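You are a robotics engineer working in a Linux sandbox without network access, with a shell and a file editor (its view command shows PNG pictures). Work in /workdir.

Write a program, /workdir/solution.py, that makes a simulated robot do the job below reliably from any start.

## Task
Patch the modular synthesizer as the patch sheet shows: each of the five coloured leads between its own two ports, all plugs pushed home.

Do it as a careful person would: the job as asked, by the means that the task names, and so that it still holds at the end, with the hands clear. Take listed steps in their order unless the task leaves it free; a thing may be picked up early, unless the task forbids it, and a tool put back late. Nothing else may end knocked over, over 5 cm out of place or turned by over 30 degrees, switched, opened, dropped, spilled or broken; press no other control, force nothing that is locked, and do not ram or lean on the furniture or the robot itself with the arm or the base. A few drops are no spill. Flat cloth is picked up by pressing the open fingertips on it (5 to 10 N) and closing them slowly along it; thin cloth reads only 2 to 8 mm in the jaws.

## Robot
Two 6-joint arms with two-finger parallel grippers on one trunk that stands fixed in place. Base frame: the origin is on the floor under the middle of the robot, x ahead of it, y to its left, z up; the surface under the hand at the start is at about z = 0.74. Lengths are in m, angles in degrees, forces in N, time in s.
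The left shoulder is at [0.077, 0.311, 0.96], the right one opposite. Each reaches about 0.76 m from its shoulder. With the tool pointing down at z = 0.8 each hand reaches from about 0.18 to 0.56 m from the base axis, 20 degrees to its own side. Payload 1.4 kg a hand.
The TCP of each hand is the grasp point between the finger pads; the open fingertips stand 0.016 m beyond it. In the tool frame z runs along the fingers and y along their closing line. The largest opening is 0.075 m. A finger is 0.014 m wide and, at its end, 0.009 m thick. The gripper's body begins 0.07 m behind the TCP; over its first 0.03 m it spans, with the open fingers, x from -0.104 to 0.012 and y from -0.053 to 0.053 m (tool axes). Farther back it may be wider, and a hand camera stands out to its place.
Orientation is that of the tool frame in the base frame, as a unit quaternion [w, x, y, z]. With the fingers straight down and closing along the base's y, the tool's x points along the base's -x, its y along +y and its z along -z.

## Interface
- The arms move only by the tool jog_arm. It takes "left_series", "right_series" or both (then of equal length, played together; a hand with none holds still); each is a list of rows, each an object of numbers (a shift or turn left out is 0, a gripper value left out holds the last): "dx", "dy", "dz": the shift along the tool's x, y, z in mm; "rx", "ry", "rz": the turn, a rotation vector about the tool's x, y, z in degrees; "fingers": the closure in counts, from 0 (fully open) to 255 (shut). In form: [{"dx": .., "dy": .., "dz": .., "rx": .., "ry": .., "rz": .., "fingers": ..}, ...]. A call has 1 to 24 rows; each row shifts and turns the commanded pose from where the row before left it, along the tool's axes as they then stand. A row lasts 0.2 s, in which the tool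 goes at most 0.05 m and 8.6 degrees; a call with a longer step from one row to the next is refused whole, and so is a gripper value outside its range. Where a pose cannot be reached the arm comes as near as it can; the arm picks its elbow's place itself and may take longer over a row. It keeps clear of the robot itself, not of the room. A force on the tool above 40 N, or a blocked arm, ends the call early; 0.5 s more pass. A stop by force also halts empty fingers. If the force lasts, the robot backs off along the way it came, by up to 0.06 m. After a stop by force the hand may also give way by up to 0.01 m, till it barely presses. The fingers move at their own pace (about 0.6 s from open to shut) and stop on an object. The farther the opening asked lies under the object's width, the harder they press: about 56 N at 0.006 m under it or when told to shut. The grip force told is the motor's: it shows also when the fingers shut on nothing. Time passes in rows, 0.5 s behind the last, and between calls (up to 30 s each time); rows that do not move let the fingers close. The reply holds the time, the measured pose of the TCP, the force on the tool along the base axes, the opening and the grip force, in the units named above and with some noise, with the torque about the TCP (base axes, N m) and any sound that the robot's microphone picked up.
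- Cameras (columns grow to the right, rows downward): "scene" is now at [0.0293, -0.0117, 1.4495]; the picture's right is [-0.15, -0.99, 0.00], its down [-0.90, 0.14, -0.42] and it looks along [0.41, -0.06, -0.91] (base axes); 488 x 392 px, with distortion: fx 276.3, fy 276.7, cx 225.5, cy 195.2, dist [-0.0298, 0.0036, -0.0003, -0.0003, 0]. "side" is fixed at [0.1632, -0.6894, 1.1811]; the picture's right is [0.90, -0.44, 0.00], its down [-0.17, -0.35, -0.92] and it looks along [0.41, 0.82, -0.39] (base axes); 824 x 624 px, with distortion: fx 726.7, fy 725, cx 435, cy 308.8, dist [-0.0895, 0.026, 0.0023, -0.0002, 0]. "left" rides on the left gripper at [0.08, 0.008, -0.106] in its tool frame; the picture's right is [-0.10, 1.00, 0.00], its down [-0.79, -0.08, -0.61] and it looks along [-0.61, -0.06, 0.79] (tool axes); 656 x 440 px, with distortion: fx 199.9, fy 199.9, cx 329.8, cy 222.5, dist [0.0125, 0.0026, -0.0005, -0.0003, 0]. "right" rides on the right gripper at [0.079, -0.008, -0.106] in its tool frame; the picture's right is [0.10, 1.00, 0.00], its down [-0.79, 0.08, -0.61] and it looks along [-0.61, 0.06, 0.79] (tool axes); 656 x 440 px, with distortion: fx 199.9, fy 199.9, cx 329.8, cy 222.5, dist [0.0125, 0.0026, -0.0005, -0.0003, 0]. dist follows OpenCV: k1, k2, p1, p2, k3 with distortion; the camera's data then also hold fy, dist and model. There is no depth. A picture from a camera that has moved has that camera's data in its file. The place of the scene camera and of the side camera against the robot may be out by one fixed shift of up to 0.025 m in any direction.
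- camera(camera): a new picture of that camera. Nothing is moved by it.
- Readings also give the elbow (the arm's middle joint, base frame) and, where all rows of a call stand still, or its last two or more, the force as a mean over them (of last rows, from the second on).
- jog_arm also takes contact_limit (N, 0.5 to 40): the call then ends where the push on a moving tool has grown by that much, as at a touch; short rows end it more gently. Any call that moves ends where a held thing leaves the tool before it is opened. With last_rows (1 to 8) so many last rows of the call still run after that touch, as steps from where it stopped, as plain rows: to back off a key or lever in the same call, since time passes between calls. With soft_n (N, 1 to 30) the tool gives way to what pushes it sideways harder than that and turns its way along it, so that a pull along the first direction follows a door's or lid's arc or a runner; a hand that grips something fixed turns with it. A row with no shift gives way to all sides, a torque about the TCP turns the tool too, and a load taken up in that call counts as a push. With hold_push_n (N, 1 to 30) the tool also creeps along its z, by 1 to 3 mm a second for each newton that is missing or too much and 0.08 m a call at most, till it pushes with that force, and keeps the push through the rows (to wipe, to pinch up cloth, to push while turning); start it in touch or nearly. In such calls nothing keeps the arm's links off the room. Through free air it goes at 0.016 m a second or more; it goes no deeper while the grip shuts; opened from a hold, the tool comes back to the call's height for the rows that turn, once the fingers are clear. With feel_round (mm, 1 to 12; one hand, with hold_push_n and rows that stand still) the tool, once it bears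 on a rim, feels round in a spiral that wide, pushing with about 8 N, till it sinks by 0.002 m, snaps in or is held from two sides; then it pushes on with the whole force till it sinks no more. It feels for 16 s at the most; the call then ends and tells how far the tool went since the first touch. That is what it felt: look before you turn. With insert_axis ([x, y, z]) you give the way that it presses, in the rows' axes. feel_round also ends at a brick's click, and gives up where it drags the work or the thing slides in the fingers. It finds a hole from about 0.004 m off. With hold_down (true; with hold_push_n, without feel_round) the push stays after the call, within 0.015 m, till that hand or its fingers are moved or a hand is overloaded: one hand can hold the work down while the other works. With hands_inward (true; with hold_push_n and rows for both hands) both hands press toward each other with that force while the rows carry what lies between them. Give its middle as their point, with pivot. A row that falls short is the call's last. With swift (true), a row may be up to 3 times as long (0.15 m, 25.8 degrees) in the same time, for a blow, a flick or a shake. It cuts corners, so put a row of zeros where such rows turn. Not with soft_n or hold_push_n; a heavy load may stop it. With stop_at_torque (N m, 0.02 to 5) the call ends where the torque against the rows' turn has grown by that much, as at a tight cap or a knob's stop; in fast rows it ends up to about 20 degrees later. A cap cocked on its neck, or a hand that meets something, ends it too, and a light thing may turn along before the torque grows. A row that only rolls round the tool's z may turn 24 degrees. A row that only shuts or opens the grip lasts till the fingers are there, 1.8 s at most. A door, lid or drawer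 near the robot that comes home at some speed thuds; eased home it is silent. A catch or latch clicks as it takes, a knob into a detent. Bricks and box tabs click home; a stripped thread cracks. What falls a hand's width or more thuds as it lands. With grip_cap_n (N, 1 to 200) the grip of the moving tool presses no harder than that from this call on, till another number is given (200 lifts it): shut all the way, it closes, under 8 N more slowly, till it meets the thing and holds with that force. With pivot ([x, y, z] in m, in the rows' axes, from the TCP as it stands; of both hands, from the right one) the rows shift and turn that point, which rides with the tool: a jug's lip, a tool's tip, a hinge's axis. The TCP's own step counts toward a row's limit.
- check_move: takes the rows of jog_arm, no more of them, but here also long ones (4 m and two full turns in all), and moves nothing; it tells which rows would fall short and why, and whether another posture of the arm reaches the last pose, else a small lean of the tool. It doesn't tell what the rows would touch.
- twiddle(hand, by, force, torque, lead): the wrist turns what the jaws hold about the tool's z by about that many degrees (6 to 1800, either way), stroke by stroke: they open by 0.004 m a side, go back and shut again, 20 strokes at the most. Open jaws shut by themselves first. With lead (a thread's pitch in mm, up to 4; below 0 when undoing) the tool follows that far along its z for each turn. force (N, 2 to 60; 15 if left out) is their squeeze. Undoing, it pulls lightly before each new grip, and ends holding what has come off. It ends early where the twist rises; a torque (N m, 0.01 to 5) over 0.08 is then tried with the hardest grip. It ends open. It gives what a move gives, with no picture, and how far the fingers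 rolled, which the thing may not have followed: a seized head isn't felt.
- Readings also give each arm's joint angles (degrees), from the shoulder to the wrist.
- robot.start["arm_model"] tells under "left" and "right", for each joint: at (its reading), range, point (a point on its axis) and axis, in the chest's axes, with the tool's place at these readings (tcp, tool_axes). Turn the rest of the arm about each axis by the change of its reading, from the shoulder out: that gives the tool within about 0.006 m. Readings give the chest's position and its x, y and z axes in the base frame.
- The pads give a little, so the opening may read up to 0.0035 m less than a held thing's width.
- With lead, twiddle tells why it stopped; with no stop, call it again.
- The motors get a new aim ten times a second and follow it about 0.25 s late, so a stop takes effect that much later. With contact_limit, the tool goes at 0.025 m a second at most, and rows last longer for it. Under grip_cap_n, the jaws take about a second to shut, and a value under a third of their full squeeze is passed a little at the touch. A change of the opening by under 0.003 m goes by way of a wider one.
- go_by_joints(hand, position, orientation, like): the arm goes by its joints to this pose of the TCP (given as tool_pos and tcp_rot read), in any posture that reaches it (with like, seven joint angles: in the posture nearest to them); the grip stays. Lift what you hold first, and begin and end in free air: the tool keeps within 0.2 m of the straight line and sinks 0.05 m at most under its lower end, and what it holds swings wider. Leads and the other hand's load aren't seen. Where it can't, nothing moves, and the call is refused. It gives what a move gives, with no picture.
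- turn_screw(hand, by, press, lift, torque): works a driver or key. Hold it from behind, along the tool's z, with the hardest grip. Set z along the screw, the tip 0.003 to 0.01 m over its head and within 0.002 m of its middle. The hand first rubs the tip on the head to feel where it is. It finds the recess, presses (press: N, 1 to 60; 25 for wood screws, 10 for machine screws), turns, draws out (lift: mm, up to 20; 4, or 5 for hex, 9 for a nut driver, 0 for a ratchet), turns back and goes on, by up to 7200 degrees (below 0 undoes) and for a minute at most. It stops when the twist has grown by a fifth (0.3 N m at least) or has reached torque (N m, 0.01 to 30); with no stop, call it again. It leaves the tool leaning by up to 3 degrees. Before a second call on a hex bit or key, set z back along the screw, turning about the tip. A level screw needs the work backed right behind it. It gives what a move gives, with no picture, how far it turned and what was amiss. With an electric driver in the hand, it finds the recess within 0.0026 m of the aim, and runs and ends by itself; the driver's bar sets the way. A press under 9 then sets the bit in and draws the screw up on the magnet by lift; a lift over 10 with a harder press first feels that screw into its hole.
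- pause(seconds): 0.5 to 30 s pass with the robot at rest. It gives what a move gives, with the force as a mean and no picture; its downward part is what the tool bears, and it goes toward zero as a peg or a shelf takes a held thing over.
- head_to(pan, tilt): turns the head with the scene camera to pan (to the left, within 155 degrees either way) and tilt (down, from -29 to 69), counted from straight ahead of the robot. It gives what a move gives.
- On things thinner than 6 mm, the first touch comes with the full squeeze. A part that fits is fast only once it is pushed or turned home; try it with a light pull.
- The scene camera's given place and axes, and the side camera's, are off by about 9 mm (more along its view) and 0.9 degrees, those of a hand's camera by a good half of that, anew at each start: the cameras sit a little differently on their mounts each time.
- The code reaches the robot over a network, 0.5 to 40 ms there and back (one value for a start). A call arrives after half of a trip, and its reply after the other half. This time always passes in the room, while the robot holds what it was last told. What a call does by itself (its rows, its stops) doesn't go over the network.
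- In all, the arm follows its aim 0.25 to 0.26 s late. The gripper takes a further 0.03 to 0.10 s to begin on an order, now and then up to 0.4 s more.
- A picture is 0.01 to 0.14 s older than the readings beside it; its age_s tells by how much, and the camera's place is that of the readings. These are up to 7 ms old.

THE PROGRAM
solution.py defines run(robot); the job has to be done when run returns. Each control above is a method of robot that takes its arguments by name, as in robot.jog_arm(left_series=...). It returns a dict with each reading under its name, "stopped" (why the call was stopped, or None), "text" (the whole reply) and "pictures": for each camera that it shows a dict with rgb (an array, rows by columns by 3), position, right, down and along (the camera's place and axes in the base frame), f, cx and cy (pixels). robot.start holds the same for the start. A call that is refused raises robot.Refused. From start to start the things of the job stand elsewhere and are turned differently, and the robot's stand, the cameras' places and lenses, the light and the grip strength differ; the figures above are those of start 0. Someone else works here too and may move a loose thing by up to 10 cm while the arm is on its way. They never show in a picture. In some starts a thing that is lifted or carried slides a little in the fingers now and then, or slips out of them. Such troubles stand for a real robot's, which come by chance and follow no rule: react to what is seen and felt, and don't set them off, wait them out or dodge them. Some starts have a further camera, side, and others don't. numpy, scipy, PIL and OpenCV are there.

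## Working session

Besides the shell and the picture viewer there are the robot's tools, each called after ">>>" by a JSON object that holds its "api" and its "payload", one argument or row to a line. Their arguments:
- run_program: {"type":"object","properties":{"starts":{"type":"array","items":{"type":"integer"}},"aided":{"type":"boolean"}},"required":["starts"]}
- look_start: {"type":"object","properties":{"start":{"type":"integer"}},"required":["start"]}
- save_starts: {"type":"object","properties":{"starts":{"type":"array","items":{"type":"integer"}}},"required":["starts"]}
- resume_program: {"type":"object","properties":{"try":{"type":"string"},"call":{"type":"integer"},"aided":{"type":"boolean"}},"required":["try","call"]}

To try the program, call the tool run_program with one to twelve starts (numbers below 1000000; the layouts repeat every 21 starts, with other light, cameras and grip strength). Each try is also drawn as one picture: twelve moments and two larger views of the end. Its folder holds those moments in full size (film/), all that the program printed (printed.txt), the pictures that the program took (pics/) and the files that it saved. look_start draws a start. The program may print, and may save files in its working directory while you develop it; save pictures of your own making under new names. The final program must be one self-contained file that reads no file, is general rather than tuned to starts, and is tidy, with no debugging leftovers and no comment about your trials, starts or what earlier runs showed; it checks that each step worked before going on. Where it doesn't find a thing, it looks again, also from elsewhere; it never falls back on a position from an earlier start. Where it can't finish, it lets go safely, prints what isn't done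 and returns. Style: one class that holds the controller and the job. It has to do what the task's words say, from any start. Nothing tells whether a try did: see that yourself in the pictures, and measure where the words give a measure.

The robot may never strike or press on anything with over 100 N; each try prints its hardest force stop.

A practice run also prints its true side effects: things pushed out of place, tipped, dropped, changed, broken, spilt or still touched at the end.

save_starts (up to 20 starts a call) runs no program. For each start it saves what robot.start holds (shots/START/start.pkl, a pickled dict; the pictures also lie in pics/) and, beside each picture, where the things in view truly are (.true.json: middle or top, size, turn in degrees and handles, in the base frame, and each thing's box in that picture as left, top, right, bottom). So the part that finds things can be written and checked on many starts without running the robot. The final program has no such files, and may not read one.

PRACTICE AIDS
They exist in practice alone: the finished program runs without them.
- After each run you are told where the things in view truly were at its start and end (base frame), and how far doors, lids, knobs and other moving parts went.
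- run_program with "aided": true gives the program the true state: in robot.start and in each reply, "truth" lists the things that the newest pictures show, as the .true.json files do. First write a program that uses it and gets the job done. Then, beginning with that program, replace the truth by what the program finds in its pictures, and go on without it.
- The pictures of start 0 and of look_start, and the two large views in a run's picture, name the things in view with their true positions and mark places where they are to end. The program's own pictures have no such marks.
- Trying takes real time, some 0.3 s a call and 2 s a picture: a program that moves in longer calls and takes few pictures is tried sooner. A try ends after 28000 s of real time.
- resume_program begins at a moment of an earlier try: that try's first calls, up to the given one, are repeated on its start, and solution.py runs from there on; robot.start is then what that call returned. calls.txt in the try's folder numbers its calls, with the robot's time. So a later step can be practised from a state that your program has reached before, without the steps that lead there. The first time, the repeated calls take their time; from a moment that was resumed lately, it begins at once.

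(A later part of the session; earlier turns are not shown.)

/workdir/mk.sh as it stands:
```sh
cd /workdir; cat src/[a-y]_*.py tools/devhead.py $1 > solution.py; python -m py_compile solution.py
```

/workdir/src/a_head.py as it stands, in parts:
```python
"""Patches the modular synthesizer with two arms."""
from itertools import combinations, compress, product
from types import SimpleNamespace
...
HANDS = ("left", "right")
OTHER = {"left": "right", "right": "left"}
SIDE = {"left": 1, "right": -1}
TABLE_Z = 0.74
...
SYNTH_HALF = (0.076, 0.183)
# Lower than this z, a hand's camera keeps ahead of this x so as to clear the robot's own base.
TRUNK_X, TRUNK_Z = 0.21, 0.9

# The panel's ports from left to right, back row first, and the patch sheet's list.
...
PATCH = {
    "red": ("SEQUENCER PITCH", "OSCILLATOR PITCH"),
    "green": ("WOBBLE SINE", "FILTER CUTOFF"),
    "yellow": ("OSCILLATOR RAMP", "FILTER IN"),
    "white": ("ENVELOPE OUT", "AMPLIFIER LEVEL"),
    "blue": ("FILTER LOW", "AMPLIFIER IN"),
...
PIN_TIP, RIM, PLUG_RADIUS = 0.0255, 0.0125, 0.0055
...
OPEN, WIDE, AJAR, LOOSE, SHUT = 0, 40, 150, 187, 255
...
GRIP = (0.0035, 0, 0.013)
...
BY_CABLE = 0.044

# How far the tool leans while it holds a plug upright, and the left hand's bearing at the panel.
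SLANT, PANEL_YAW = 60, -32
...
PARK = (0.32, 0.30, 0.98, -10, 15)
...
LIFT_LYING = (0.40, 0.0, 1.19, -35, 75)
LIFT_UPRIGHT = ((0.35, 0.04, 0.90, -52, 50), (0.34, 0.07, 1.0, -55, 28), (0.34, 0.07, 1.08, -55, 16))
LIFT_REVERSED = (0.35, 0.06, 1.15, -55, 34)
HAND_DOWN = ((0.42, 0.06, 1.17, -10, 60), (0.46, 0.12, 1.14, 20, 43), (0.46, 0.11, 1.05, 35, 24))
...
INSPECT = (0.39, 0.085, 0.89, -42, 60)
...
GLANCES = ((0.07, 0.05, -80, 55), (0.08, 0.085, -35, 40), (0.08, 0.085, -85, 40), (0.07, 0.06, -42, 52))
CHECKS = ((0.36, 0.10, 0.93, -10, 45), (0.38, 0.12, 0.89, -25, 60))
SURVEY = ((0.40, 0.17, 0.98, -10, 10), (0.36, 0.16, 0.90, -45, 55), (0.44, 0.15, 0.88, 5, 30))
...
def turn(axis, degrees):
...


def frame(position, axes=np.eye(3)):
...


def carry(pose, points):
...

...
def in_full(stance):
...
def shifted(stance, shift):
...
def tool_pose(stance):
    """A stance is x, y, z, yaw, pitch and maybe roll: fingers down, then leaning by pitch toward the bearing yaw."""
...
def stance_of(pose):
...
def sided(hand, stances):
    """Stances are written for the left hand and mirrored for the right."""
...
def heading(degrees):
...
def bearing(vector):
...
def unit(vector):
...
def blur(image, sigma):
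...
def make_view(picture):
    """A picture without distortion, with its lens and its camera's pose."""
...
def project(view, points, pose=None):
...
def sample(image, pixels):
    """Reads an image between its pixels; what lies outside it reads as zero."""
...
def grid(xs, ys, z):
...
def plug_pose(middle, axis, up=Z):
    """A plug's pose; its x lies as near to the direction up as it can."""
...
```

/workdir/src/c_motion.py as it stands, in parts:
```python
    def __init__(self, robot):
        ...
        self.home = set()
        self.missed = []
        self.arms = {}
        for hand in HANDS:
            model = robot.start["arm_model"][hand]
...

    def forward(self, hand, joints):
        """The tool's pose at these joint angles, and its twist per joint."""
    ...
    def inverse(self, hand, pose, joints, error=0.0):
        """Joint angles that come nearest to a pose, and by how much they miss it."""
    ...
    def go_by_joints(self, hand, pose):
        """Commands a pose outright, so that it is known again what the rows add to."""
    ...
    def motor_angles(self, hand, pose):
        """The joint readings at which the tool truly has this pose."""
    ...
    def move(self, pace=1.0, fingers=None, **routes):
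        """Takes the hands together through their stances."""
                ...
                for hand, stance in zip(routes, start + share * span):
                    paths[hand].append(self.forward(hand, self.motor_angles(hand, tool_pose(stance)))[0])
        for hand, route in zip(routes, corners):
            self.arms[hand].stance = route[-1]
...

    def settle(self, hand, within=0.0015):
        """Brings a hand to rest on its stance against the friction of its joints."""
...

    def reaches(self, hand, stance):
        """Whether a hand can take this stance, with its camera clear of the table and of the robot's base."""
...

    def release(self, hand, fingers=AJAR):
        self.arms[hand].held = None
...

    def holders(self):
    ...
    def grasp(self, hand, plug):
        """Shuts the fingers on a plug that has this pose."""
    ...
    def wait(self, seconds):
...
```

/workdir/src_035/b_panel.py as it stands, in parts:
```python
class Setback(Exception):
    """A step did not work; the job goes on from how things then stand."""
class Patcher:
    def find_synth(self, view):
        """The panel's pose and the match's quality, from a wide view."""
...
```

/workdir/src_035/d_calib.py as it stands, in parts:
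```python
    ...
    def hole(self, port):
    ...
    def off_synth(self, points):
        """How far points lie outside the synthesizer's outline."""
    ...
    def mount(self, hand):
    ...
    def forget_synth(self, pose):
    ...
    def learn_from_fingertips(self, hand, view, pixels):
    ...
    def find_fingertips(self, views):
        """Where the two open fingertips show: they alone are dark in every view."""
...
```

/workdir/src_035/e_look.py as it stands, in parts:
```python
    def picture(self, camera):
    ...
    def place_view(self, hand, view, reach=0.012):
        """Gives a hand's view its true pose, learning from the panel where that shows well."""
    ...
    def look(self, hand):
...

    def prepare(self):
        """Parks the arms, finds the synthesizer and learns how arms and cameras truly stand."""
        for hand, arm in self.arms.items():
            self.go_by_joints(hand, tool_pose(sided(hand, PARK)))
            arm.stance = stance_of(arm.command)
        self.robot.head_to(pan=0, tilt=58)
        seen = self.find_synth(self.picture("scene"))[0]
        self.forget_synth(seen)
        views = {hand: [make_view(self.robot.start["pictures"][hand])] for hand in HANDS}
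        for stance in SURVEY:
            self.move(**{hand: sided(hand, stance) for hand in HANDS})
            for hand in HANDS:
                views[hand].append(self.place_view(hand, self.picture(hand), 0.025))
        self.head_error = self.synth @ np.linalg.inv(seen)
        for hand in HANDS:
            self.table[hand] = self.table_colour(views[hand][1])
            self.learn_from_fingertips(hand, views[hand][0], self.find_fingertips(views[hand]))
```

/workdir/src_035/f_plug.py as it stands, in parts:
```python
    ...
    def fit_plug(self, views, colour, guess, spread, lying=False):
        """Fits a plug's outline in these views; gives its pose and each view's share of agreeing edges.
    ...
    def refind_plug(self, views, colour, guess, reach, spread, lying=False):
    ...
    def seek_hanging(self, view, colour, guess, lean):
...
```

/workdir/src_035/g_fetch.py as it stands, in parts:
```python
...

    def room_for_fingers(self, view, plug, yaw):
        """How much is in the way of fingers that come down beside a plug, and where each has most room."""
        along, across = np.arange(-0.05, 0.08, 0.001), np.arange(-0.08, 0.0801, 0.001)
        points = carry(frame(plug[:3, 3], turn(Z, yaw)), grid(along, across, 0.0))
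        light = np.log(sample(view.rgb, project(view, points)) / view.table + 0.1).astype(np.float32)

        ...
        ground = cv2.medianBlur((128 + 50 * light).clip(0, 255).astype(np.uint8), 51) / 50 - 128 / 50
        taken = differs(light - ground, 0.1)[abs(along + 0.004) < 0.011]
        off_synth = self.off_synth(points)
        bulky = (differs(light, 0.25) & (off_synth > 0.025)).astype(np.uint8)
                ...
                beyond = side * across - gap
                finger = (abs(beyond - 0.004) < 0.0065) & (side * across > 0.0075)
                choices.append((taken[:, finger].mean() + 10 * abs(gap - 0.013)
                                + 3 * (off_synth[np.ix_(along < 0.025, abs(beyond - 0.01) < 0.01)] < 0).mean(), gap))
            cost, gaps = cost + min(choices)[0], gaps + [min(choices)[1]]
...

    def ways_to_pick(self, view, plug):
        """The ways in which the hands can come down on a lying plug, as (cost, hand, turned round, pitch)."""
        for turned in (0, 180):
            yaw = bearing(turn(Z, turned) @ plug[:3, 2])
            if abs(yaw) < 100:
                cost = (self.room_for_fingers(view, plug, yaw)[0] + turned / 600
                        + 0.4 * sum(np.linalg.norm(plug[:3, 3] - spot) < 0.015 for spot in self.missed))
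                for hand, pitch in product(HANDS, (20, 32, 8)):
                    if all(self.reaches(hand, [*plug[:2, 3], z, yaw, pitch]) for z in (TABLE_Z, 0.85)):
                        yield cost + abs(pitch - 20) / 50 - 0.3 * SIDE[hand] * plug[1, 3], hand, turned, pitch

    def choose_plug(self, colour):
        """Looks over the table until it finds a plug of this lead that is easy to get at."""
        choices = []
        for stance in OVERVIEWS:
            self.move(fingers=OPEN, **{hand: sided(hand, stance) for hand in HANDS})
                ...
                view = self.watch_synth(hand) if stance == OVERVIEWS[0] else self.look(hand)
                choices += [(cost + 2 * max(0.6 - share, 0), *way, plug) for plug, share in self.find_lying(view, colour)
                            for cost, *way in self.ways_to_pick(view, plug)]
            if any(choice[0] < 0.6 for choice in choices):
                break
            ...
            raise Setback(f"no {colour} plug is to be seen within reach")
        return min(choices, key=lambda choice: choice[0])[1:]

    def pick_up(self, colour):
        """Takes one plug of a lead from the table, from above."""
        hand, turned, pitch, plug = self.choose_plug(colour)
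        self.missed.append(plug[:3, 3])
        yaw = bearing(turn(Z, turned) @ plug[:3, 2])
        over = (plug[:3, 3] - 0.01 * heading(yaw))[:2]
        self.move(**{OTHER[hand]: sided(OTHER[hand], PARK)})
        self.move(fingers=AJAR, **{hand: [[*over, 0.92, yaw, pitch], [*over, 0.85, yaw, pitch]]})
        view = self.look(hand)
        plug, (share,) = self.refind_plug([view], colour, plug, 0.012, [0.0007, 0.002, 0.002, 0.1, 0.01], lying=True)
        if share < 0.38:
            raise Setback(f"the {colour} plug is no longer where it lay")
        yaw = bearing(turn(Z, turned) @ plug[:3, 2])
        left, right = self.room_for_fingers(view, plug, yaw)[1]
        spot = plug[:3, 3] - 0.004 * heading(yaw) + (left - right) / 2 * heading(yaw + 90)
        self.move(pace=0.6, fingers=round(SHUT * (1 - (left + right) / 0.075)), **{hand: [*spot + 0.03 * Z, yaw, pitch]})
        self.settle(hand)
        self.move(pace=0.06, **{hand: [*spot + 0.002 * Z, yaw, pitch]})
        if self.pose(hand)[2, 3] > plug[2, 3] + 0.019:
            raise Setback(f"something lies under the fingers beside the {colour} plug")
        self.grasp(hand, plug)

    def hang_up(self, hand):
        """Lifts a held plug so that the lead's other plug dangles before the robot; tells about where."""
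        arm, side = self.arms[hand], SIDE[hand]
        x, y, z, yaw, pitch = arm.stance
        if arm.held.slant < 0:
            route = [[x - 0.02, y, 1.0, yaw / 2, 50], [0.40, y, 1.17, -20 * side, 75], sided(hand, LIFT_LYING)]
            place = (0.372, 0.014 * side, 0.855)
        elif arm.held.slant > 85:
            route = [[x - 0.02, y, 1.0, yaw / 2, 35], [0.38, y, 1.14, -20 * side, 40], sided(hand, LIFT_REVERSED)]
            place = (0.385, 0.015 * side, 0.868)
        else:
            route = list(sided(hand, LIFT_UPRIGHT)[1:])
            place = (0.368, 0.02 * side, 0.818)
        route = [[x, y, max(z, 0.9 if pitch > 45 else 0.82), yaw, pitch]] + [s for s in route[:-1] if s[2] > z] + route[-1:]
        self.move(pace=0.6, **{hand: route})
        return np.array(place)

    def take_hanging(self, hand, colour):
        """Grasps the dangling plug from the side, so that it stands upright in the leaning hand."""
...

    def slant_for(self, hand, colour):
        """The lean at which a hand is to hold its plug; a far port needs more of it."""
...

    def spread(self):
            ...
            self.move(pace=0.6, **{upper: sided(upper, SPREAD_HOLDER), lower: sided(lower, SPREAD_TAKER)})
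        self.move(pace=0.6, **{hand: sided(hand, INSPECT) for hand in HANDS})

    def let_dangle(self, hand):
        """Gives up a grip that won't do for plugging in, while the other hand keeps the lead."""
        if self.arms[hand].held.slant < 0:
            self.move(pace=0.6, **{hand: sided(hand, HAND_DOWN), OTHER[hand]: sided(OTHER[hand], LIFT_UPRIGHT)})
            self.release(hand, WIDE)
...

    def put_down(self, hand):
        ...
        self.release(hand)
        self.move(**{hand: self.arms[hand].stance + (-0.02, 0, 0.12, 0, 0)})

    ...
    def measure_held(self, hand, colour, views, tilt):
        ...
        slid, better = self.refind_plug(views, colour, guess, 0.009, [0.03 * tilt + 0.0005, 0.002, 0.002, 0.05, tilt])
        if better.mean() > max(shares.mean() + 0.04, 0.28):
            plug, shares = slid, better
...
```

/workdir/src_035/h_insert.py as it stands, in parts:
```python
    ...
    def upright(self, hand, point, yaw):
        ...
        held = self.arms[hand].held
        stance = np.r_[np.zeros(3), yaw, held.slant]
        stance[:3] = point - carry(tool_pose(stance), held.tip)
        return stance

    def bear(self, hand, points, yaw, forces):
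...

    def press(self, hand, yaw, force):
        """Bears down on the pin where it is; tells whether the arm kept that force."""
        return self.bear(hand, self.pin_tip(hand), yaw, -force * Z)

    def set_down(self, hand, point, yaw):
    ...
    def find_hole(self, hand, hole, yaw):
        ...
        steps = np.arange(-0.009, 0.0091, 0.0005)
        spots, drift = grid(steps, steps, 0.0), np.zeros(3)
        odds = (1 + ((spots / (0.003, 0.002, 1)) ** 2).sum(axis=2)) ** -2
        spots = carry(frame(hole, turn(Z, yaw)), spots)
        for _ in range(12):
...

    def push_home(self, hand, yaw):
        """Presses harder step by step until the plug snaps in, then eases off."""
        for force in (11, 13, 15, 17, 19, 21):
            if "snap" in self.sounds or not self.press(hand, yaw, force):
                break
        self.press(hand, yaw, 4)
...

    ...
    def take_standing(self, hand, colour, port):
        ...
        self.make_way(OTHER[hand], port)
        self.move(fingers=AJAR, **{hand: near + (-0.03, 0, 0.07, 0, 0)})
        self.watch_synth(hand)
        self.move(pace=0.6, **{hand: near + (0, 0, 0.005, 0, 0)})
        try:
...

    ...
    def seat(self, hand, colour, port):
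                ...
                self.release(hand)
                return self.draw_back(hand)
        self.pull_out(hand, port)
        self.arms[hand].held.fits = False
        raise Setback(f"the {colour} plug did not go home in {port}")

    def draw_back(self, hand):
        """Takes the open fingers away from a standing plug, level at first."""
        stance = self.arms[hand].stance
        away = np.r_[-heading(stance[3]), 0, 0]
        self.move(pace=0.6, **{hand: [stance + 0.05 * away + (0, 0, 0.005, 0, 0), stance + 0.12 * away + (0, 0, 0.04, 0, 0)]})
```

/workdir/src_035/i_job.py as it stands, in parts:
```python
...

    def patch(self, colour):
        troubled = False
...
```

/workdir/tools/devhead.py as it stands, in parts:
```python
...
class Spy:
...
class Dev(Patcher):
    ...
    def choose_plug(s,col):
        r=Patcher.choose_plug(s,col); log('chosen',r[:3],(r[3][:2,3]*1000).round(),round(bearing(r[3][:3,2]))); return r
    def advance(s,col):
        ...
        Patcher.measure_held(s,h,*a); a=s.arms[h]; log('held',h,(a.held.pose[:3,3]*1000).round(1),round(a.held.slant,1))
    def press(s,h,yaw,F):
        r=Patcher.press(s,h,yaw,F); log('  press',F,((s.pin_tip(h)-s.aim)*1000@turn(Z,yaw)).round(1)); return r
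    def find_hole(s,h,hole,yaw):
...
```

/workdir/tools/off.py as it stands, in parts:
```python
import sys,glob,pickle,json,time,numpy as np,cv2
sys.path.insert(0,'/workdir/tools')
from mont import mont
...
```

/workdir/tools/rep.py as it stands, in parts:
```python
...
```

```bash
cd /workdir; cat > /tmp/ed2.py <<'E'
import sys; sys.path.insert(0,'/workdir/tools')
from rep import *
rep('src/a_head.py',
('''# Lower than this z, a hand's camera keeps ahead of this x so as to clear the robot's own base.
TRUNK_X, TRUNK_Z = 0.21, 0.9
''','''# Lower than this z, a hand's camera keeps ahead of this x so as to clear the robot's own base.
TRUNK_X, TRUNK_Z = 0.21, 0.905
'''),
('# How far the tool leans while','''# A pin that is let down reads this much short of where it was aimed.
LANDS_SHORT = 0.002

# How far the tool leans while'''),
('CHECKS = (','HEAD_VIEWS = ((0, 58), (-12, 52), (12, 52), (0, 66))\nCHECKS = ('))
between('src/c_motion.py','    def reaches(','    def release(','''    def off_trunk(self, hand, stance):
        """How far a stance has to come forward for the hand's camera to clear the robot's base."""
        x, _, z = carry(tool_pose(stance), self.arms[hand].mount[:3, 3])
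        return max(min(TRUNK_X - x, 3 * (TRUNK_Z - z)), 0)

    def reaches(self, hand, stance):
        """Whether a hand can take this stance, with its camera clear of the table and of the robot's base."""
        arm, pose = self.arms[hand], tool_pose(stance)
        return (carry(pose, arm.mount[:3, 3])[2] > TABLE_Z + 0.033 and not self.off_trunk(hand, stance)
                and self.inverse(hand, pose, arm.joints)[1] < 0.0005)

''')
rep('src/c_motion.py',
('''                    paths[hand].append(self.forward(hand, self.motor_angles(hand, tool_pose(stance)))[0])
''','''                    pose = tool_pose(shifted(stance, self.off_trunk(hand, stance) * X))
                    paths[hand].append(self.forward(hand, self.motor_angles(hand, pose))[0])
'''))
between('src/e_look.py','    def prepare(',None,'''    def prepare(self):
        """Parks the arms, finds the synthesizer and learns how arms and cameras truly stand."""
        for hand, arm in self.arms.items():
            self.go_by_joints(hand, tool_pose(sided(hand, PARK)))
            arm.stance = stance_of(arm.command)
        for pan, tilt in HEAD_VIEWS:
            self.robot.head_to(pan=pan, tilt=tilt)
            seen, quality = self.find_synth(self.picture("scene"))
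            if quality > 0.3:
                break
        else:
            raise Setback("the synthesizer is not to be seen")
        self.forget_synth(seen)
        views = {hand: [make_view(self.robot.start["pictures"][hand])] for hand in HANDS}
        for stance in SURVEY:
            self.move(fingers=OPEN, **{hand: sided(hand, stance) for hand in HANDS})
            for hand in HANDS:
                views[hand].append(self.place_view(hand, self.picture(hand), 0.025))
        if sum(bool(view.marks) for hand in HANDS for view in views[hand][1:]) < 3:
            raise Setback("the panel's ports are not to be made out")
        self.head_error = self.synth @ np.linalg.inv(seen)
        for hand in HANDS:
            self.table[hand] = self.table_colour(views[hand][1])
            tips = self.find_fingertips(views[hand])
            if tips is not None:
                self.learn_from_fingertips(hand, views[hand][0], tips)
''')
G='src/g_fetch.py'
rep(G,
('def room_for_fingers(self, view, plug, yaw):','def room_for_fingers(self, view, spot, yaw):'),
('that come down beside a plug, and','that come down on either side of a spot, and'),
('points = carry(frame(plug[:3, 3], turn(Z, yaw))','points = carry(frame(spot, turn(Z, yaw))'),
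('''                finger = (abs(beyond - 0.004) < 0.0065) & (side * across > 0.0075)
                choices.append((taken[:, finger].mean() + 10 * abs(gap - 0.013)
''','''                swept = (beyond < 0.0105) & (side * across > 0.0075)
                choices.append((taken[:, swept].mean(axis=0).sum() / 13 + 10 * abs(gap - 0.013)
'''))
between(G,'    def ways_to_pick(','    def choose_plug(','''    def ways_to_pick(self, view, plug):
        """The ways in which the hands can come down on a lying plug or on its cable, with their costs."""
        for turned, behind in product((0, 180), (0, BY_CABLE)):
            spot, yaw = carry(plug, -behind * Z), bearing(turn(Z, turned) @ plug[:3, 2])
            if abs(yaw) < 100:
                cost = (self.room_for_fingers(view, spot, yaw)[0] + turned / 600 + 9 * behind
                        + 0.4 * sum(np.linalg.norm(spot - missed) < 0.015 for missed in self.missed))
                for hand in HANDS:
                    pitches = (pitch for pitch in ((8, 20, 32, -10, -25) if behind else (20, 32, 8, -10, -25))
                               if all(self.reaches(hand, [*spot[:2] - 0.008 * heading(yaw)[:2], z, yaw, pitch]) for z in (TABLE_Z, 0.85)))
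                    for pitch in islice(pitches, 1):
                        yield (cost + max(abs(pitch - 14) - 6, 0) / 70 - 0.3 * SIDE[hand] * spot[1],
                               SimpleNamespace(hand=hand, plug=plug, turned=turned, behind=behind, pitch=pitch))

''')
rep(G,('''                choices += [(cost + 2 * max(0.6 - share, 0), *way, plug) for plug, share in self.find_lying(view, colour)
                            for cost, *way in self.ways_to_pick(view, plug)]
''','''                choices += [(cost + 2 * max(0.6 - share, 0), way) for plug, share in self.find_lying(view, colour)
                            for cost, way in self.ways_to_pick(view, plug)]
'''),('key=lambda choice: choice[0])[1:]','key=lambda choice: choice[0])[1]'))
between(G,'    def pick_up(','    def slant_for(','''    def pick_up(self, colour):
        """Takes one end of a lead from the table, from above."""
        way = self.choose_plug(colour)
        hand, pitch, yaw = way.hand, way.pitch, bearing(turn(Z, way.turned) @ way.plug[:3, 2])
        self.missed.append(carry(way.plug, -way.behind * Z))
        over = (way.plug[:3, 3] - 0.01 * heading(yaw))[:2]
        self.move(**{OTHER[hand]: sided(OTHER[hand], PARK)})
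        self.move(fingers=AJAR, **{hand: [[*over, 0.92, yaw, pitch], [*over, 0.85, yaw, pitch]]})
        view = self.look(hand)
        plug, (share,) = self.refind_plug([view], colour, way.plug, 0.012, [0.0007, 0.002, 0.002, 0.1, 0.01], lying=True)
        if share < 0.38:
            raise Setback(f"the {colour} plug is no longer where it lay")
        spot, yaw = carry(plug, -way.behind * Z), bearing(turn(Z, way.turned) @ plug[:3, 2])
        left, right = self.room_for_fingers(view, spot, yaw)[1]
        spot = spot - 0.004 * heading(yaw) + (left - right) / 2 * heading(yaw + 90)
        self.move(pace=0.6, fingers=round(SHUT * (1 - (left + right) / 0.075)), **{hand: [*spot + 0.03 * Z, yaw, pitch]})
        self.settle(hand)
        self.move(pace=0.06, **{hand: [*spot + 0.002 * Z, yaw, pitch]})
        if self.pose(hand)[2, 3] > plug[2, 3] + 0.019:
            raise Setback(f"something lies under the fingers beside the {colour} plug")
        self.grasp(hand, plug)

    def lifted(self, hand, stances):
        """Stances for a hand from which a lead dangles: lower if it holds the cable, not the plug."""
        return sided(hand, stances) - self.arms[hand].held.by_cable * np.array([0, 0, BY_CABLE, 0, 0])

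    def hang_up(self, hand):
        """Lifts a held plug so that the lead's other plug dangles before the robot; tells about where."""
        arm, side = self.arms[hand], SIDE[hand]
        x, y, z, yaw, pitch, _ = arm.stance
        if arm.held.slant < 0:
            route = [[x - 0.02, y, 1.0, yaw / 2, 50], *self.lifted(hand, [[0.40, y * side, 1.17, -20, 75], LIFT_LYING])]
            place = (0.372, 0.014 * side, 0.855)
        elif arm.held.slant > 85:
            route = [[x - 0.02, y, 1.0, yaw / 2, 35], *self.lifted(hand, [[0.38, y * side, 1.14, -20, 40], LIFT_REVERSED])]
            place = (0.385, 0.015 * side, 0.868)
        else:
            route = list(self.lifted(hand, LIFT_UPRIGHT[1:]))
            place = (0.368, 0.02 * side, 0.818)
        route = [[x, y, max(z, 0.9 if pitch > 45 else 0.82), yaw, pitch]] + [s for s in route[:-1] if s[2] > z] + route[-1:]
        self.move(pace=0.6, **{hand: route})
        return np.array(place)

    def take_hanging(self, hand, colour):
        """Grasps the dangling plug from the side, so that it stands upright in the leaning hand."""
        side, place, views, last = SIDE[hand], self.hang_up(OTHER[hand]), [], None
        self.wait(3)
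        for tries, (before, above, yaw, pitch) in enumerate(GLANCES * 4):
            self.move(fingers=WIDE, **{hand: [*place - before * heading(yaw * side) + above * Z, yaw * side, pitch]})
            views.append(self.look(hand))
            views[-1].matches = self.seek_hanging(views[-1], colour, place, 42 if tries > 2 or self.kinked else 12)
            plug, share = self.find_hanging(views[-2:], colour, place) if len(views) > 1 else (None, 0)
            again = share > 0.3 and last is not None and np.linalg.norm(plug[:3, 3] - last[:3, 3]) < 0.004
            last = plug
            if share > 0.42 or again:
                stance = self.way_to_catch(hand, colour, plug[:3, 3], plug[:3, 2])
                if stance is None and self.rehang(hand, colour, plug, place):
                    views = []
                elif stance is not None and self.catch(hand, colour, plug, stance, min(0.004 + 0.0005 * tries, 0.006)):
                    return
        self.put_down(OTHER[hand])
        raise Setback(f"the dangling {colour} plug was not found at rest")

    def way_to_catch(self, hand, colour, middle, axis):
        """A stance, if there is any, in which the fingers stand round a dangling plug at the right slant."""
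        slant = self.slant_for(hand, colour)
        for yaw in SIDE[hand] * np.array([-52, -66, -40, -85]):
            ahead, aside, up = axis @ turn(Z, yaw)
            lean, roll = np.degrees([np.arcsin(ahead), np.arctan2(aside, -up)])
            pitch = min(slant + (lean if abs(lean) > 10 else 0.6 * lean), 70)
            stance = self.around(middle, yaw, pitch, roll if abs(roll) > 8 else 0)
            if -17 < lean < pitch - 55 and all(self.reaches(hand, shifted(stance, -back * heading(yaw))) for back in (0, 0.05)):
                return stance
        return None

    def rehang(self, hand, colour, plug, place):
        """Shifts and turns the other hand so that an awkwardly dangling plug comes within this hand's means."""
        holder = OTHER[hand]
        before = self.arms[holder].stance
        for angle in SIDE[holder] * np.array([0, 25, -25, 45]):
            middle = np.r_[place[:2], max(place[2], plug[2, 3])]
            stance = [*middle + turn(Z, angle) @ (before[:3] - plug[:3, 3]), before[3] + angle, max(before[4], 27)]
            if self.reaches(holder, stance) and self.way_to_catch(hand, colour, middle, turn(Z, angle) @ plug[:3, 2]) is not None:
                self.move(pace=0.15, **{holder: stance})
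                self.wait(4)
                return True
        return False

    def catch(self, hand, colour, plug, stance, within):
        """Closes in on a dangling plug and grasps it if it hangs still."""
        ahead = heading(stance[3])
        back = shifted(stance, -0.055 * ahead)
        self.move(pace=0.7, **{hand: [back, stance]})
        near, (share,) = self.refind_plug([self.look(hand)], colour, plug_pose(plug[:3, 3], plug[:3, 2], ahead),
                                          0.008, [0.0015, 0.002, 0.002, 0.03, 0.01])
        if share < 0.3 or np.linalg.norm(near[:3, 3] - plug[:3, 3]) > within:
            self.move(**{hand: back})
            return False
        self.arms[hand].stance = self.around(near[:3, 3], *stance[3:])
        self.settle(hand)
        self.grasp(hand, near)
        return True

    def around(self, middle, *angles):
        """The stance in which the fingers stand round a plug that has this middle."""
        return in_full([*middle - carry(tool_pose([0, 0, 0, *angles]), GRIP), *angles])

''')
rep(G,('''        self.move(pace=0.6, **{hand: sided(hand, INSPECT) for hand in HANDS})
''','''        self.move(pace=0.6, **{hand: sided(hand, INSPECT) for hand in HANDS})
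        self.kinked = True
'''),
('{hand: sided(hand, HAND_DOWN), OTHER','{hand: self.lifted(hand, HAND_DOWN), OTHER'),
('self.arms[hand].stance + (-0.02, 0, 0.12, 0, 0)','shifted(self.arms[hand].stance, (-0.02, 0, 0.12))'),
('if better.mean() > max(shares.mean() + 0.04, 0.28):','if better.mean() > max(shares.mean() + 0.04, 0.28) and better.min() > 0.25:'))
rep('src/a_head.py',('combinations, compress, product','combinations, compress, islice, product'))
rep('src/c_motion.py',('        self.missed = []\n','        self.missed = []\n        self.kinked = False\n'))
H='src/h_insert.py'
rep(H,('''        stance = np.r_[np.zeros(3), yaw, held.slant]
        stance[:3] = point - carry(tool_pose(stance), held.tip)
        return stance
''','''        return in_full([*point - carry(tool_pose([0, 0, 0, yaw, held.slant]), held.tip), yaw, held.slant])
'''),
('''    def press(self, hand, yaw, force):
        """Bears down on the pin where it is; tells whether the arm kept that force."""
        return self.bear(hand, self.pin_tip(hand), yaw, -force * Z)
''','''    def press(self, hand, yaw, *forces):
        """Bears down on the pin where it is with these forces in turn; tells whether the arm kept the last."""
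        return self.bear(hand, self.pin_tip(hand), yaw, np.outer(forces, -Z))
'''),
('spots, drift = grid(steps, steps, 0.0), np.zeros(3)','spots, drift = grid(steps, steps, 0.0), -LANDS_SHORT * heading(yaw)'),
('carry(frame(hole, turn(Z, yaw)), spots)','carry(frame(hole + drift, turn(Z, yaw)), spots)'),
('(0.003, 0.002, 1)','(0.003, 0.0018, 1)'),
('''        """Presses harder step by step until the plug snaps in, then eases off."""
        for force in (11, 13, 15, 17, 19, 21):
            if "snap" in self.sounds or not self.press(hand, yaw, force):
''','''        """Presses harder and harder until the plug snaps in, then eases off."""
        for forces in ((10, 12, 14, 15, 16), (18, 20, 21, 22)):
            if "snap" in self.sounds or not self.press(hand, yaw, *forces):
'''),
('near + (-0.03, 0, 0.07, 0, 0)','shifted(near, (-0.03, 0, 0.07))'),
('near + (0, 0, 0.005, 0, 0)','shifted(near, 0.005 * Z)'),
('''                return self.draw_back(hand)
''','''                return self.draw_back(hand)
            miss = self.pin_tip(hand) - self.hole(port)
            if miss[2] > -0.0035 or np.linalg.norm(miss[:2]) > 0.01:
                del self.standing[port]
                raise Setback(f"the {colour} plug came out of {port}")
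'''),
('''        away = np.r_[-heading(stance[3]), 0, 0]
        self.move(pace=0.6, **{hand: [stance + 0.05 * away + (0, 0, 0.005, 0, 0), stance + 0.12 * away + (0, 0, 0.04, 0, 0)]})
''','''        self.move(pace=0.6, **{hand: [shifted(stance, up * Z - back * heading(stance[3]))
                                      for back, up in ((0.05, 0.005), (0.12, 0.04))]})
'''))
between('src/i_job.py','    def patch(',None,'''    def let_go(self, colour):
        """Frees both hands of a lead that is given up."""
        plugged = any(port in self.standing for port in PATCH[colour])
        for hand in self.holders():
            if plugged or len(self.holders()) > 1:
                self.release(hand)
                self.draw_back(hand)
            else:
                self.hang_up(hand)
                self.put_down(hand)

    def attempt(self, step, *details):
        """Runs a step and tells whether it worked."""
        try:
            step(*details)
            return True
        except (Setback, self.robot.Refused) as setback:
            print(f"Setback: {setback}.")
            return False

    def is_patched(self, colour):
        return self.home.issuperset(PATCH[colour])

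    def patch(self, colour):
        self.missed, self.kinked = [], False
        for _ in range(25):
            if self.is_patched(colour):
                return
            if not self.attempt(self.advance, colour):
                self.attempt(self.stand_clear, colour)
        if not self.attempt(self.let_go, colour):
            for hand in self.holders():
                self.attempt(self.release, hand)

    def check_plugs(self):
        """Looks along the panel from several places and strikes off plugs that are missing or stand high."""
        views = []
        for stance in CHECKS:
            self.move(fingers=OPEN, **{hand: sided(hand, stance) for hand in HANDS})
            views += [self.look(hand) for hand in HANDS]
        views = [view for view in views if view.marks]
        for colour, port in [(colour, port) for colour in PATCH for port in PATCH[colour] if port in self.home and len(views) > 2]:
            middle = self.hole(port) + RIM * Z
            fits = [self.fit_plug([view], colour, plug_pose(middle, -Z, unit(middle - view.pose[:3, 3])),
                                  [0.0003, 0.0005, 0.003, 0.02, 0.02]) for view in views]
            heights = [plug[2, 3] for plug, (share,) in fits if share > 0.25]
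            if not heights:
                self.home.remove(port)
                del self.standing[port]
            elif len(heights) > 1 and min(heights) > middle[2] + 0.003:
                self.home.remove(port)
                self.standing[port] = np.median(heights)

    def park(self):
        self.move(fingers=OPEN, **{hand: sided(hand, PARK) for hand in HANDS})

    def work(self):
        if any(self.attempt(self.prepare) for _ in range(3)):
            for _ in range(2):
                for colour in PATCH:
                    self.patch(colour)
                self.attempt(self.check_plugs)
                if all(map(self.is_patched, PATCH)):
                    break
        self.attempt(self.park)
        undone = [colour for colour in PATCH if not self.is_patched(colour)]
        print(f"Not patched: {', '.join(undone)}." if undone else "All five leads are patched.")
''')
E
python /tmp/ed2.py; cat > src/z_run.py <<'E'


def run(robot):
    Patcher(robot).work()
E
cat > /tmp/t3.py <<'E'
import sys; sys.path.insert(0,'/workdir/tools')
from off import *
for d,pats,col in (('034_start50',('055_','057_','064_'),'yellow'),('034_start50',('055_',),'blue'),('034_start56',('008_','009_'),'red'),('034_start58',('008_','009_'),'red')):
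  for v in runviews('/workdir/runs/'+d,*pats):
    s=v.s; s.missed=[]; t=time.time()
    for p,q in s.find_lying(v,col):
        W=sorted(s.ways_to_pick(v,p),key=lambda w:w[0]); print(v.name,col,(p[:2,3]*1000).round(),round(bearing(p[:3,2])),round(q,2),[(round(float(c),2),w.hand[0],w.turned,w.behind,w.pitch) for c,w in W[:4]])
    print(round(time.time()-t,1))
E
timeout 200 python /tmp/t3.py
```

```text
055_left_202 yellow [390. 120.] 24 0.57 [(0.47, 'l', 0, 0.044, 8), (0.54, 'r', 0, 0.044, 8), (1.12, 'l', 0, 0, 20), (1.2, 'r', 0, 0, 20)]
055_left_202 yellow [378. 134.] 14 0.57 [(0.45, 'l', 0, 0.044, 8), (0.52, 'r', 0, 0.044, 8), (1.05, 'l', 0, 0, 20), (1.13, 'r', 0, 0, 20)]
1.5
057_left_205 yellow [377. 134.] 15 0.71 [(0.49, 'l', 0, 0.044, 8), (0.56, 'r', 0, 0.044, 8), (0.91, 'l', 0, 0, 20), (0.99, 'r', 0, 0, 20)]
057_left_205 yellow [389. 120.] 23 0.7 [(0.51, 'l', 0, 0.044, 8), (0.57, 'r', 0, 0.044, 8), (1.0, 'l', 0, 0, 20), (1.07, 'r', 0, 0, 20)]
1.4
064_left_228 yellow [381. 128.] 14 0.55 [(0.59, 'l', 0, 0.044, 8), (0.66, 'r', 0, 0.044, 8), (1.0, 'l', 0, 0, 20), (1.07, 'r', 0, 0, 20)]
064_left_228 yellow [390. 116.] 21 0.47 [(0.61, 'l', 0, 0.044, 8), (0.67, 'r', 0, 0.044, 8), (0.99, 'l', 0, 0, 20), (1.06, 'r', 0, 0, 20)]
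1.4
055_left_202 blue [406.  27.] 3 0.53 [(0.46, 'l', 0, 0.044, 8), (0.48, 'r', 0, 0.044, 8), (0.94, 'l', 0, 0, 20), (0.96, 'r', 0, 0, 20)]
055_left_202 blue [399.  43.] -13 0.76 [(0.46, 'l', 0, 0.044, 8), (0.49, 'r', 0, 0.044, 8), (0.8, 'l', 0, 0, 20), (0.82, 'r', 0, 0, 20)]
1.4
008_left_16 red [396. -75.] -18 0.77 [(0.44, 'r', 0, 0.044, 8), (0.48, 'l', 0, 0.044, 8), (1.01, 'r', 0, 0, 20), (1.06, 'l', 0, 0, 20)]
1.5
009_right_17 red [397. -76.] -19 0.7 [(0.55, 'r', 0, 0.044, 8), (0.58, 'l', 0, 0.044, 8), (0.72, 'r', 0, 0, 20), (0.77, 'l', 0, 0, 20)]
009_right_17 red [ 404. -113.] -13 0.71 [(0.43, 'r', 0, 0.044, 8), (0.5, 'l', 0, 0.044, 8), (0.73, 'r', 0, 0, 20), (0.8, 'l', 0, 0, 20)]
1.5
008_left_16 red [419. -72.] 13 0.68 [(0.43, 'r', 0, 0.044, 8), (0.48, 'l', 0, 0.044, 8), (1.01, 'r', 0, 0, 20), (1.05, 'l', 0, 0, 20)]
1.7
009_right_17 red [418. -73.] 13 0.76 [(0.17, 'r', 0, 0, 20), (0.22, 'l', 0, 0, 20), (0.42, 'r', 0, 0.044, 8), (0.47, 'l', 0, 0.044, 8)]
009_right_17 red [ 427. -114.] 12 0.73 [(0.47, 'r', 0, 0, 20), (0.71, 'l', 0, 0, 32), (0.75, 'r', 0, 0.044, 8), (0.82, 'l', 0, 0.044, 20)]
1.4
```

```bash
cd /workdir; cat > /tmp/t3.py <<'E'
import sys; sys.path.insert(0,'/workdir/tools')
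from off import *
ims=[]
for d,pats,col in (('034_start50',('055_',),'yellow'),('034_start56',('008_','009_'),'red'),('034_start58',('008_','009_'),'red')):
  for v in runviews('/workdir/runs/'+d,*pats):
    s=v.s
    for plug,q in s.find_lying(v,col):
        yaw=bearing(plug[:3,2]); along, across = np.arange(-0.05, 0.08, 0.001), np.arange(-0.08, 0.0801, 0.001)
        points = carry(frame(plug[:3,3], turn(Z, yaw)), grid(along, across, 0.0)); rgb=sample(v.rgb, project(v, points))
        light = np.log(rgb / v.table + 0.1).astype(np.float32)
        def differs(light, least):
            shade = light.mean(axis=2)
            return (np.linalg.norm(light - shade[..., None], axis=2) > least) | (shade > 1.3 * least) | (shade < -5 * least)
        ground = cv2.medianBlur((128 + 50 * light).clip(0, 255).astype(np.uint8), 51) / 50 - 128 / 50
        taken = differs(light - ground, 0.1); off=s.off_synth(points)
        bulky = cv2.morphologyEx((differs(light, 0.25) & (off > 0.025)).astype(np.uint8), cv2.MORPH_OPEN, np.ones((19, 19)))
        m=np.dstack([bulky*255,taken*255,(off<0)*255]).astype(np.uint8)
        ims.append(np.vstack([show(rgb),m])); print(v.name,np.round(s.room_for_fingers(v,plug[:3,3],yaw)[0],2),end=' | ')
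cv2.imwrite('/workdir/v/a.png',mont(ims,8,1.0))
E
timeout 200 python /tmp/t3.py
```

```text
055_left_202 1.16 | 055_left_202 1.09 | 008_left_16 1.03 | 009_right_17 0.74 | 009_right_17 0.76 | 008_left_16 1.03 | 009_right_17 0.2 | 009_right_17 0.5 | 
```

View /workdir/v/a.png

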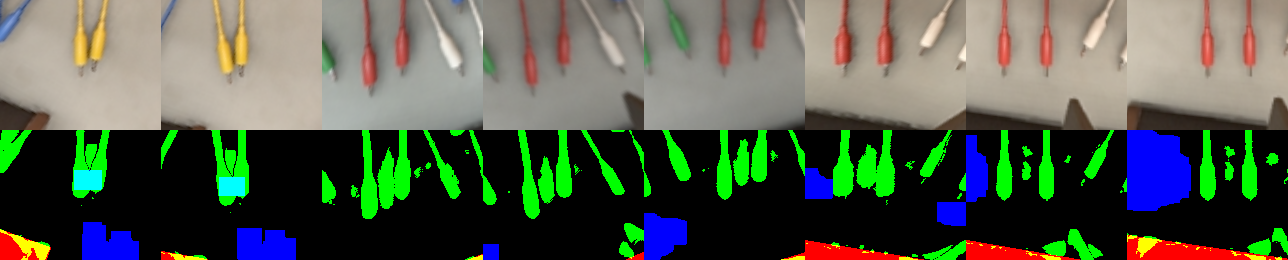

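```bash
cd /workdir; python - <<'E'
import sys; sys.path.insert(0,'/workdir/tools')
from rep import *
rep('src/g_fetch.py',
('''        taken = differs(light - ground, 0.1)[abs(along + 0.004) < 0.011]
''','''        plain = cv2.erode(np.float32(~differs(light - ground, 0.15)), np.ones((5, 5))) + 0.01
        ground = blur(light * plain[..., None], 9) / blur(plain, 9)[..., None]
        taken = differs(light - ground, 0.13)[abs(along + 0.004) < 0.011]
'''),
('.astype(np.uint8), 51)','.astype(np.uint8), 91)'),
('differs(light, 0.25) &','differs(light - 0.2, 0.25) &'))
s=open('/tmp/t3.py').read()
s=s.replace('51) / 50 - 128 / 50','91) / 50 - 128 / 50; plain = cv2.erode(np.float32(~differs(light - ground, 0.15)), np.ones((5, 5))) + 0.01; ground = blur(light * plain[..., None], 9) / blur(plain, 9)[..., None]').replace('ground, 0.1)','ground, 0.13)').replace('differs(light, 0.25)','differs(light-.2, 0.25)')
s=s.replace("('034_start58',('008_','009_'),'red'))","('034_start58',('008_','009_'),'red'),('034_start66',('008_','009_'),'white'),('034_start43',('008_','009_'),'white'),('034_start54',('008_','009_'),'blue'))")
open('/tmp/t3.py','w').write(s)
E
timeout 200 python /tmp/t3.py
```

```text
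055_left_202 0.99 | 055_left_202 0.85 | 008_left_16 0.14 | 009_right_17 0.12 | 009_right_17 0.05 | 008_left_16 0.31 | 009_right_17 0.0 | 009_right_17 0.03 | 008_left_16 0.0 | 008_left_16 0.0 | 008_left_16 0.0 | 008_left_16 0.0 | 009_right_17 0.01 | 009_right_17 0.0 | 008_left_16 0.0 | 008_left_16 0.0 | 009_right_17 0.21 | 
```

View /workdir/v/a.png

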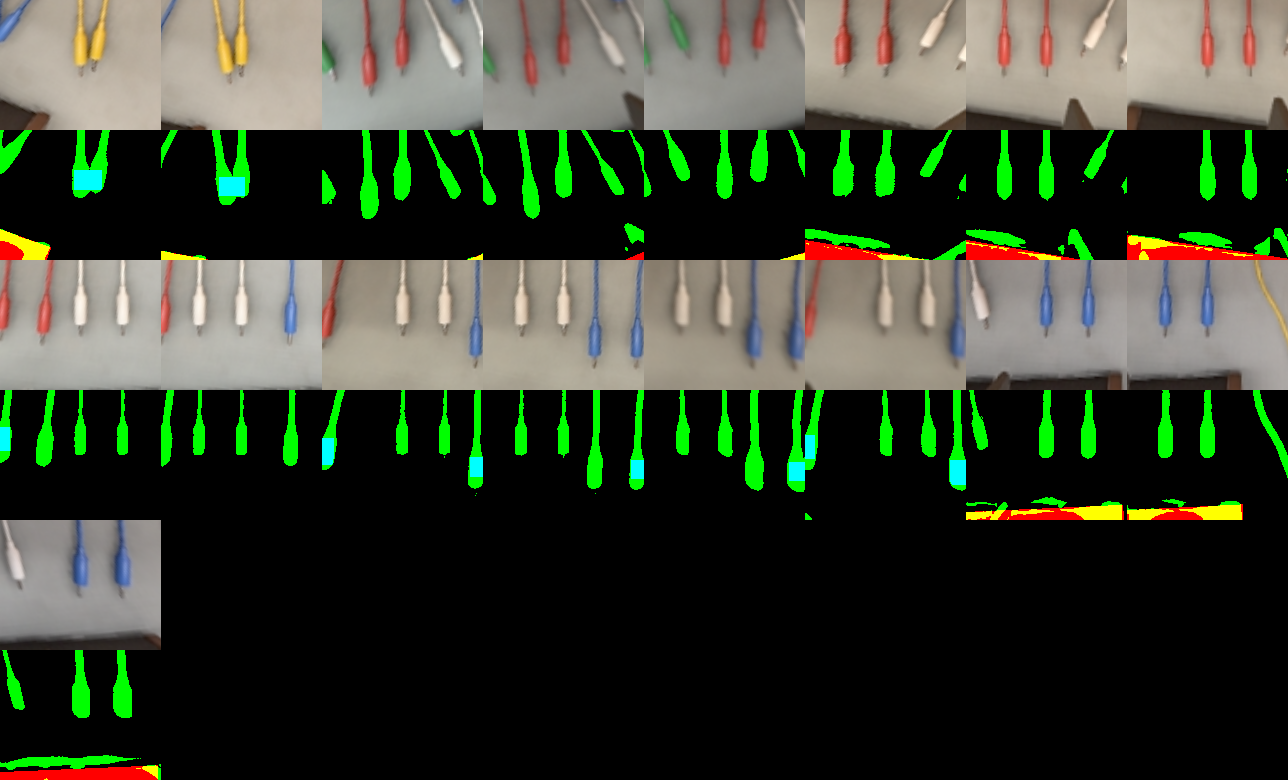

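```bash
cd /workdir; python - <<'E'
import sys; sys.path.insert(0,'/workdir/tools')
from rep import *
rep('tools/devhead.py',
("log('chosen',r[:3],(r[3][:2,3]*1000).round(),round(bearing(r[3][:3,2])))","log('chosen',r.hand,r.turned,r.behind,r.pitch,(r.plug[:2,3]*1000).round(),round(bearing(r.plug[:3,2])))"),
("""    def press(s,h,yaw,F):
        r=Patcher.press(s,h,yaw,F); log('  press',F,""","""    def rehang(s,*a):
        r=Patcher.rehang(s,*a); log('rehang',r,s.arms[OTHER[a[0]]].stance.round(2)); return r
    def catch(s,h,col,plug,st,w):
        if abs(st[3])!=52 or st[5] or abs(st[4]-61)>8: log('catch',st[3:].round())
        return Patcher.catch(s,h,col,plug,st,w)
    def patch(s,col):
        if s.is_patched(col): return
        Patcher.patch(s,col); s.snap('side','done'+col)
    def check_plugs(s):
        s.mark('check'); Patcher.check_plugs(s); log('checked',len(s.home))
    def press(s,h,yaw,*F):
        r=Patcher.press(s,h,yaw,*F); log('  press',F[-1],"""))
E
cat > e14.py <<'E'
def run(robot):
    import traceback
    try:
        s=Dev(Spy(robot)); s.robot.most=10; s.most_setbacks=4; s.work()
    except Exception as e: log(traceback.format_exc()[-500:] if not isinstance(e,SystemError) else 'ABORT')
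    print(len(s.home),s.robot.time)
E
sh mk.sh e14.py; nproc; free -g | head -2
```

```text
2
               total        used        free      shared  buff/cache   available
Mem:               3           0           3           0           0           3
```

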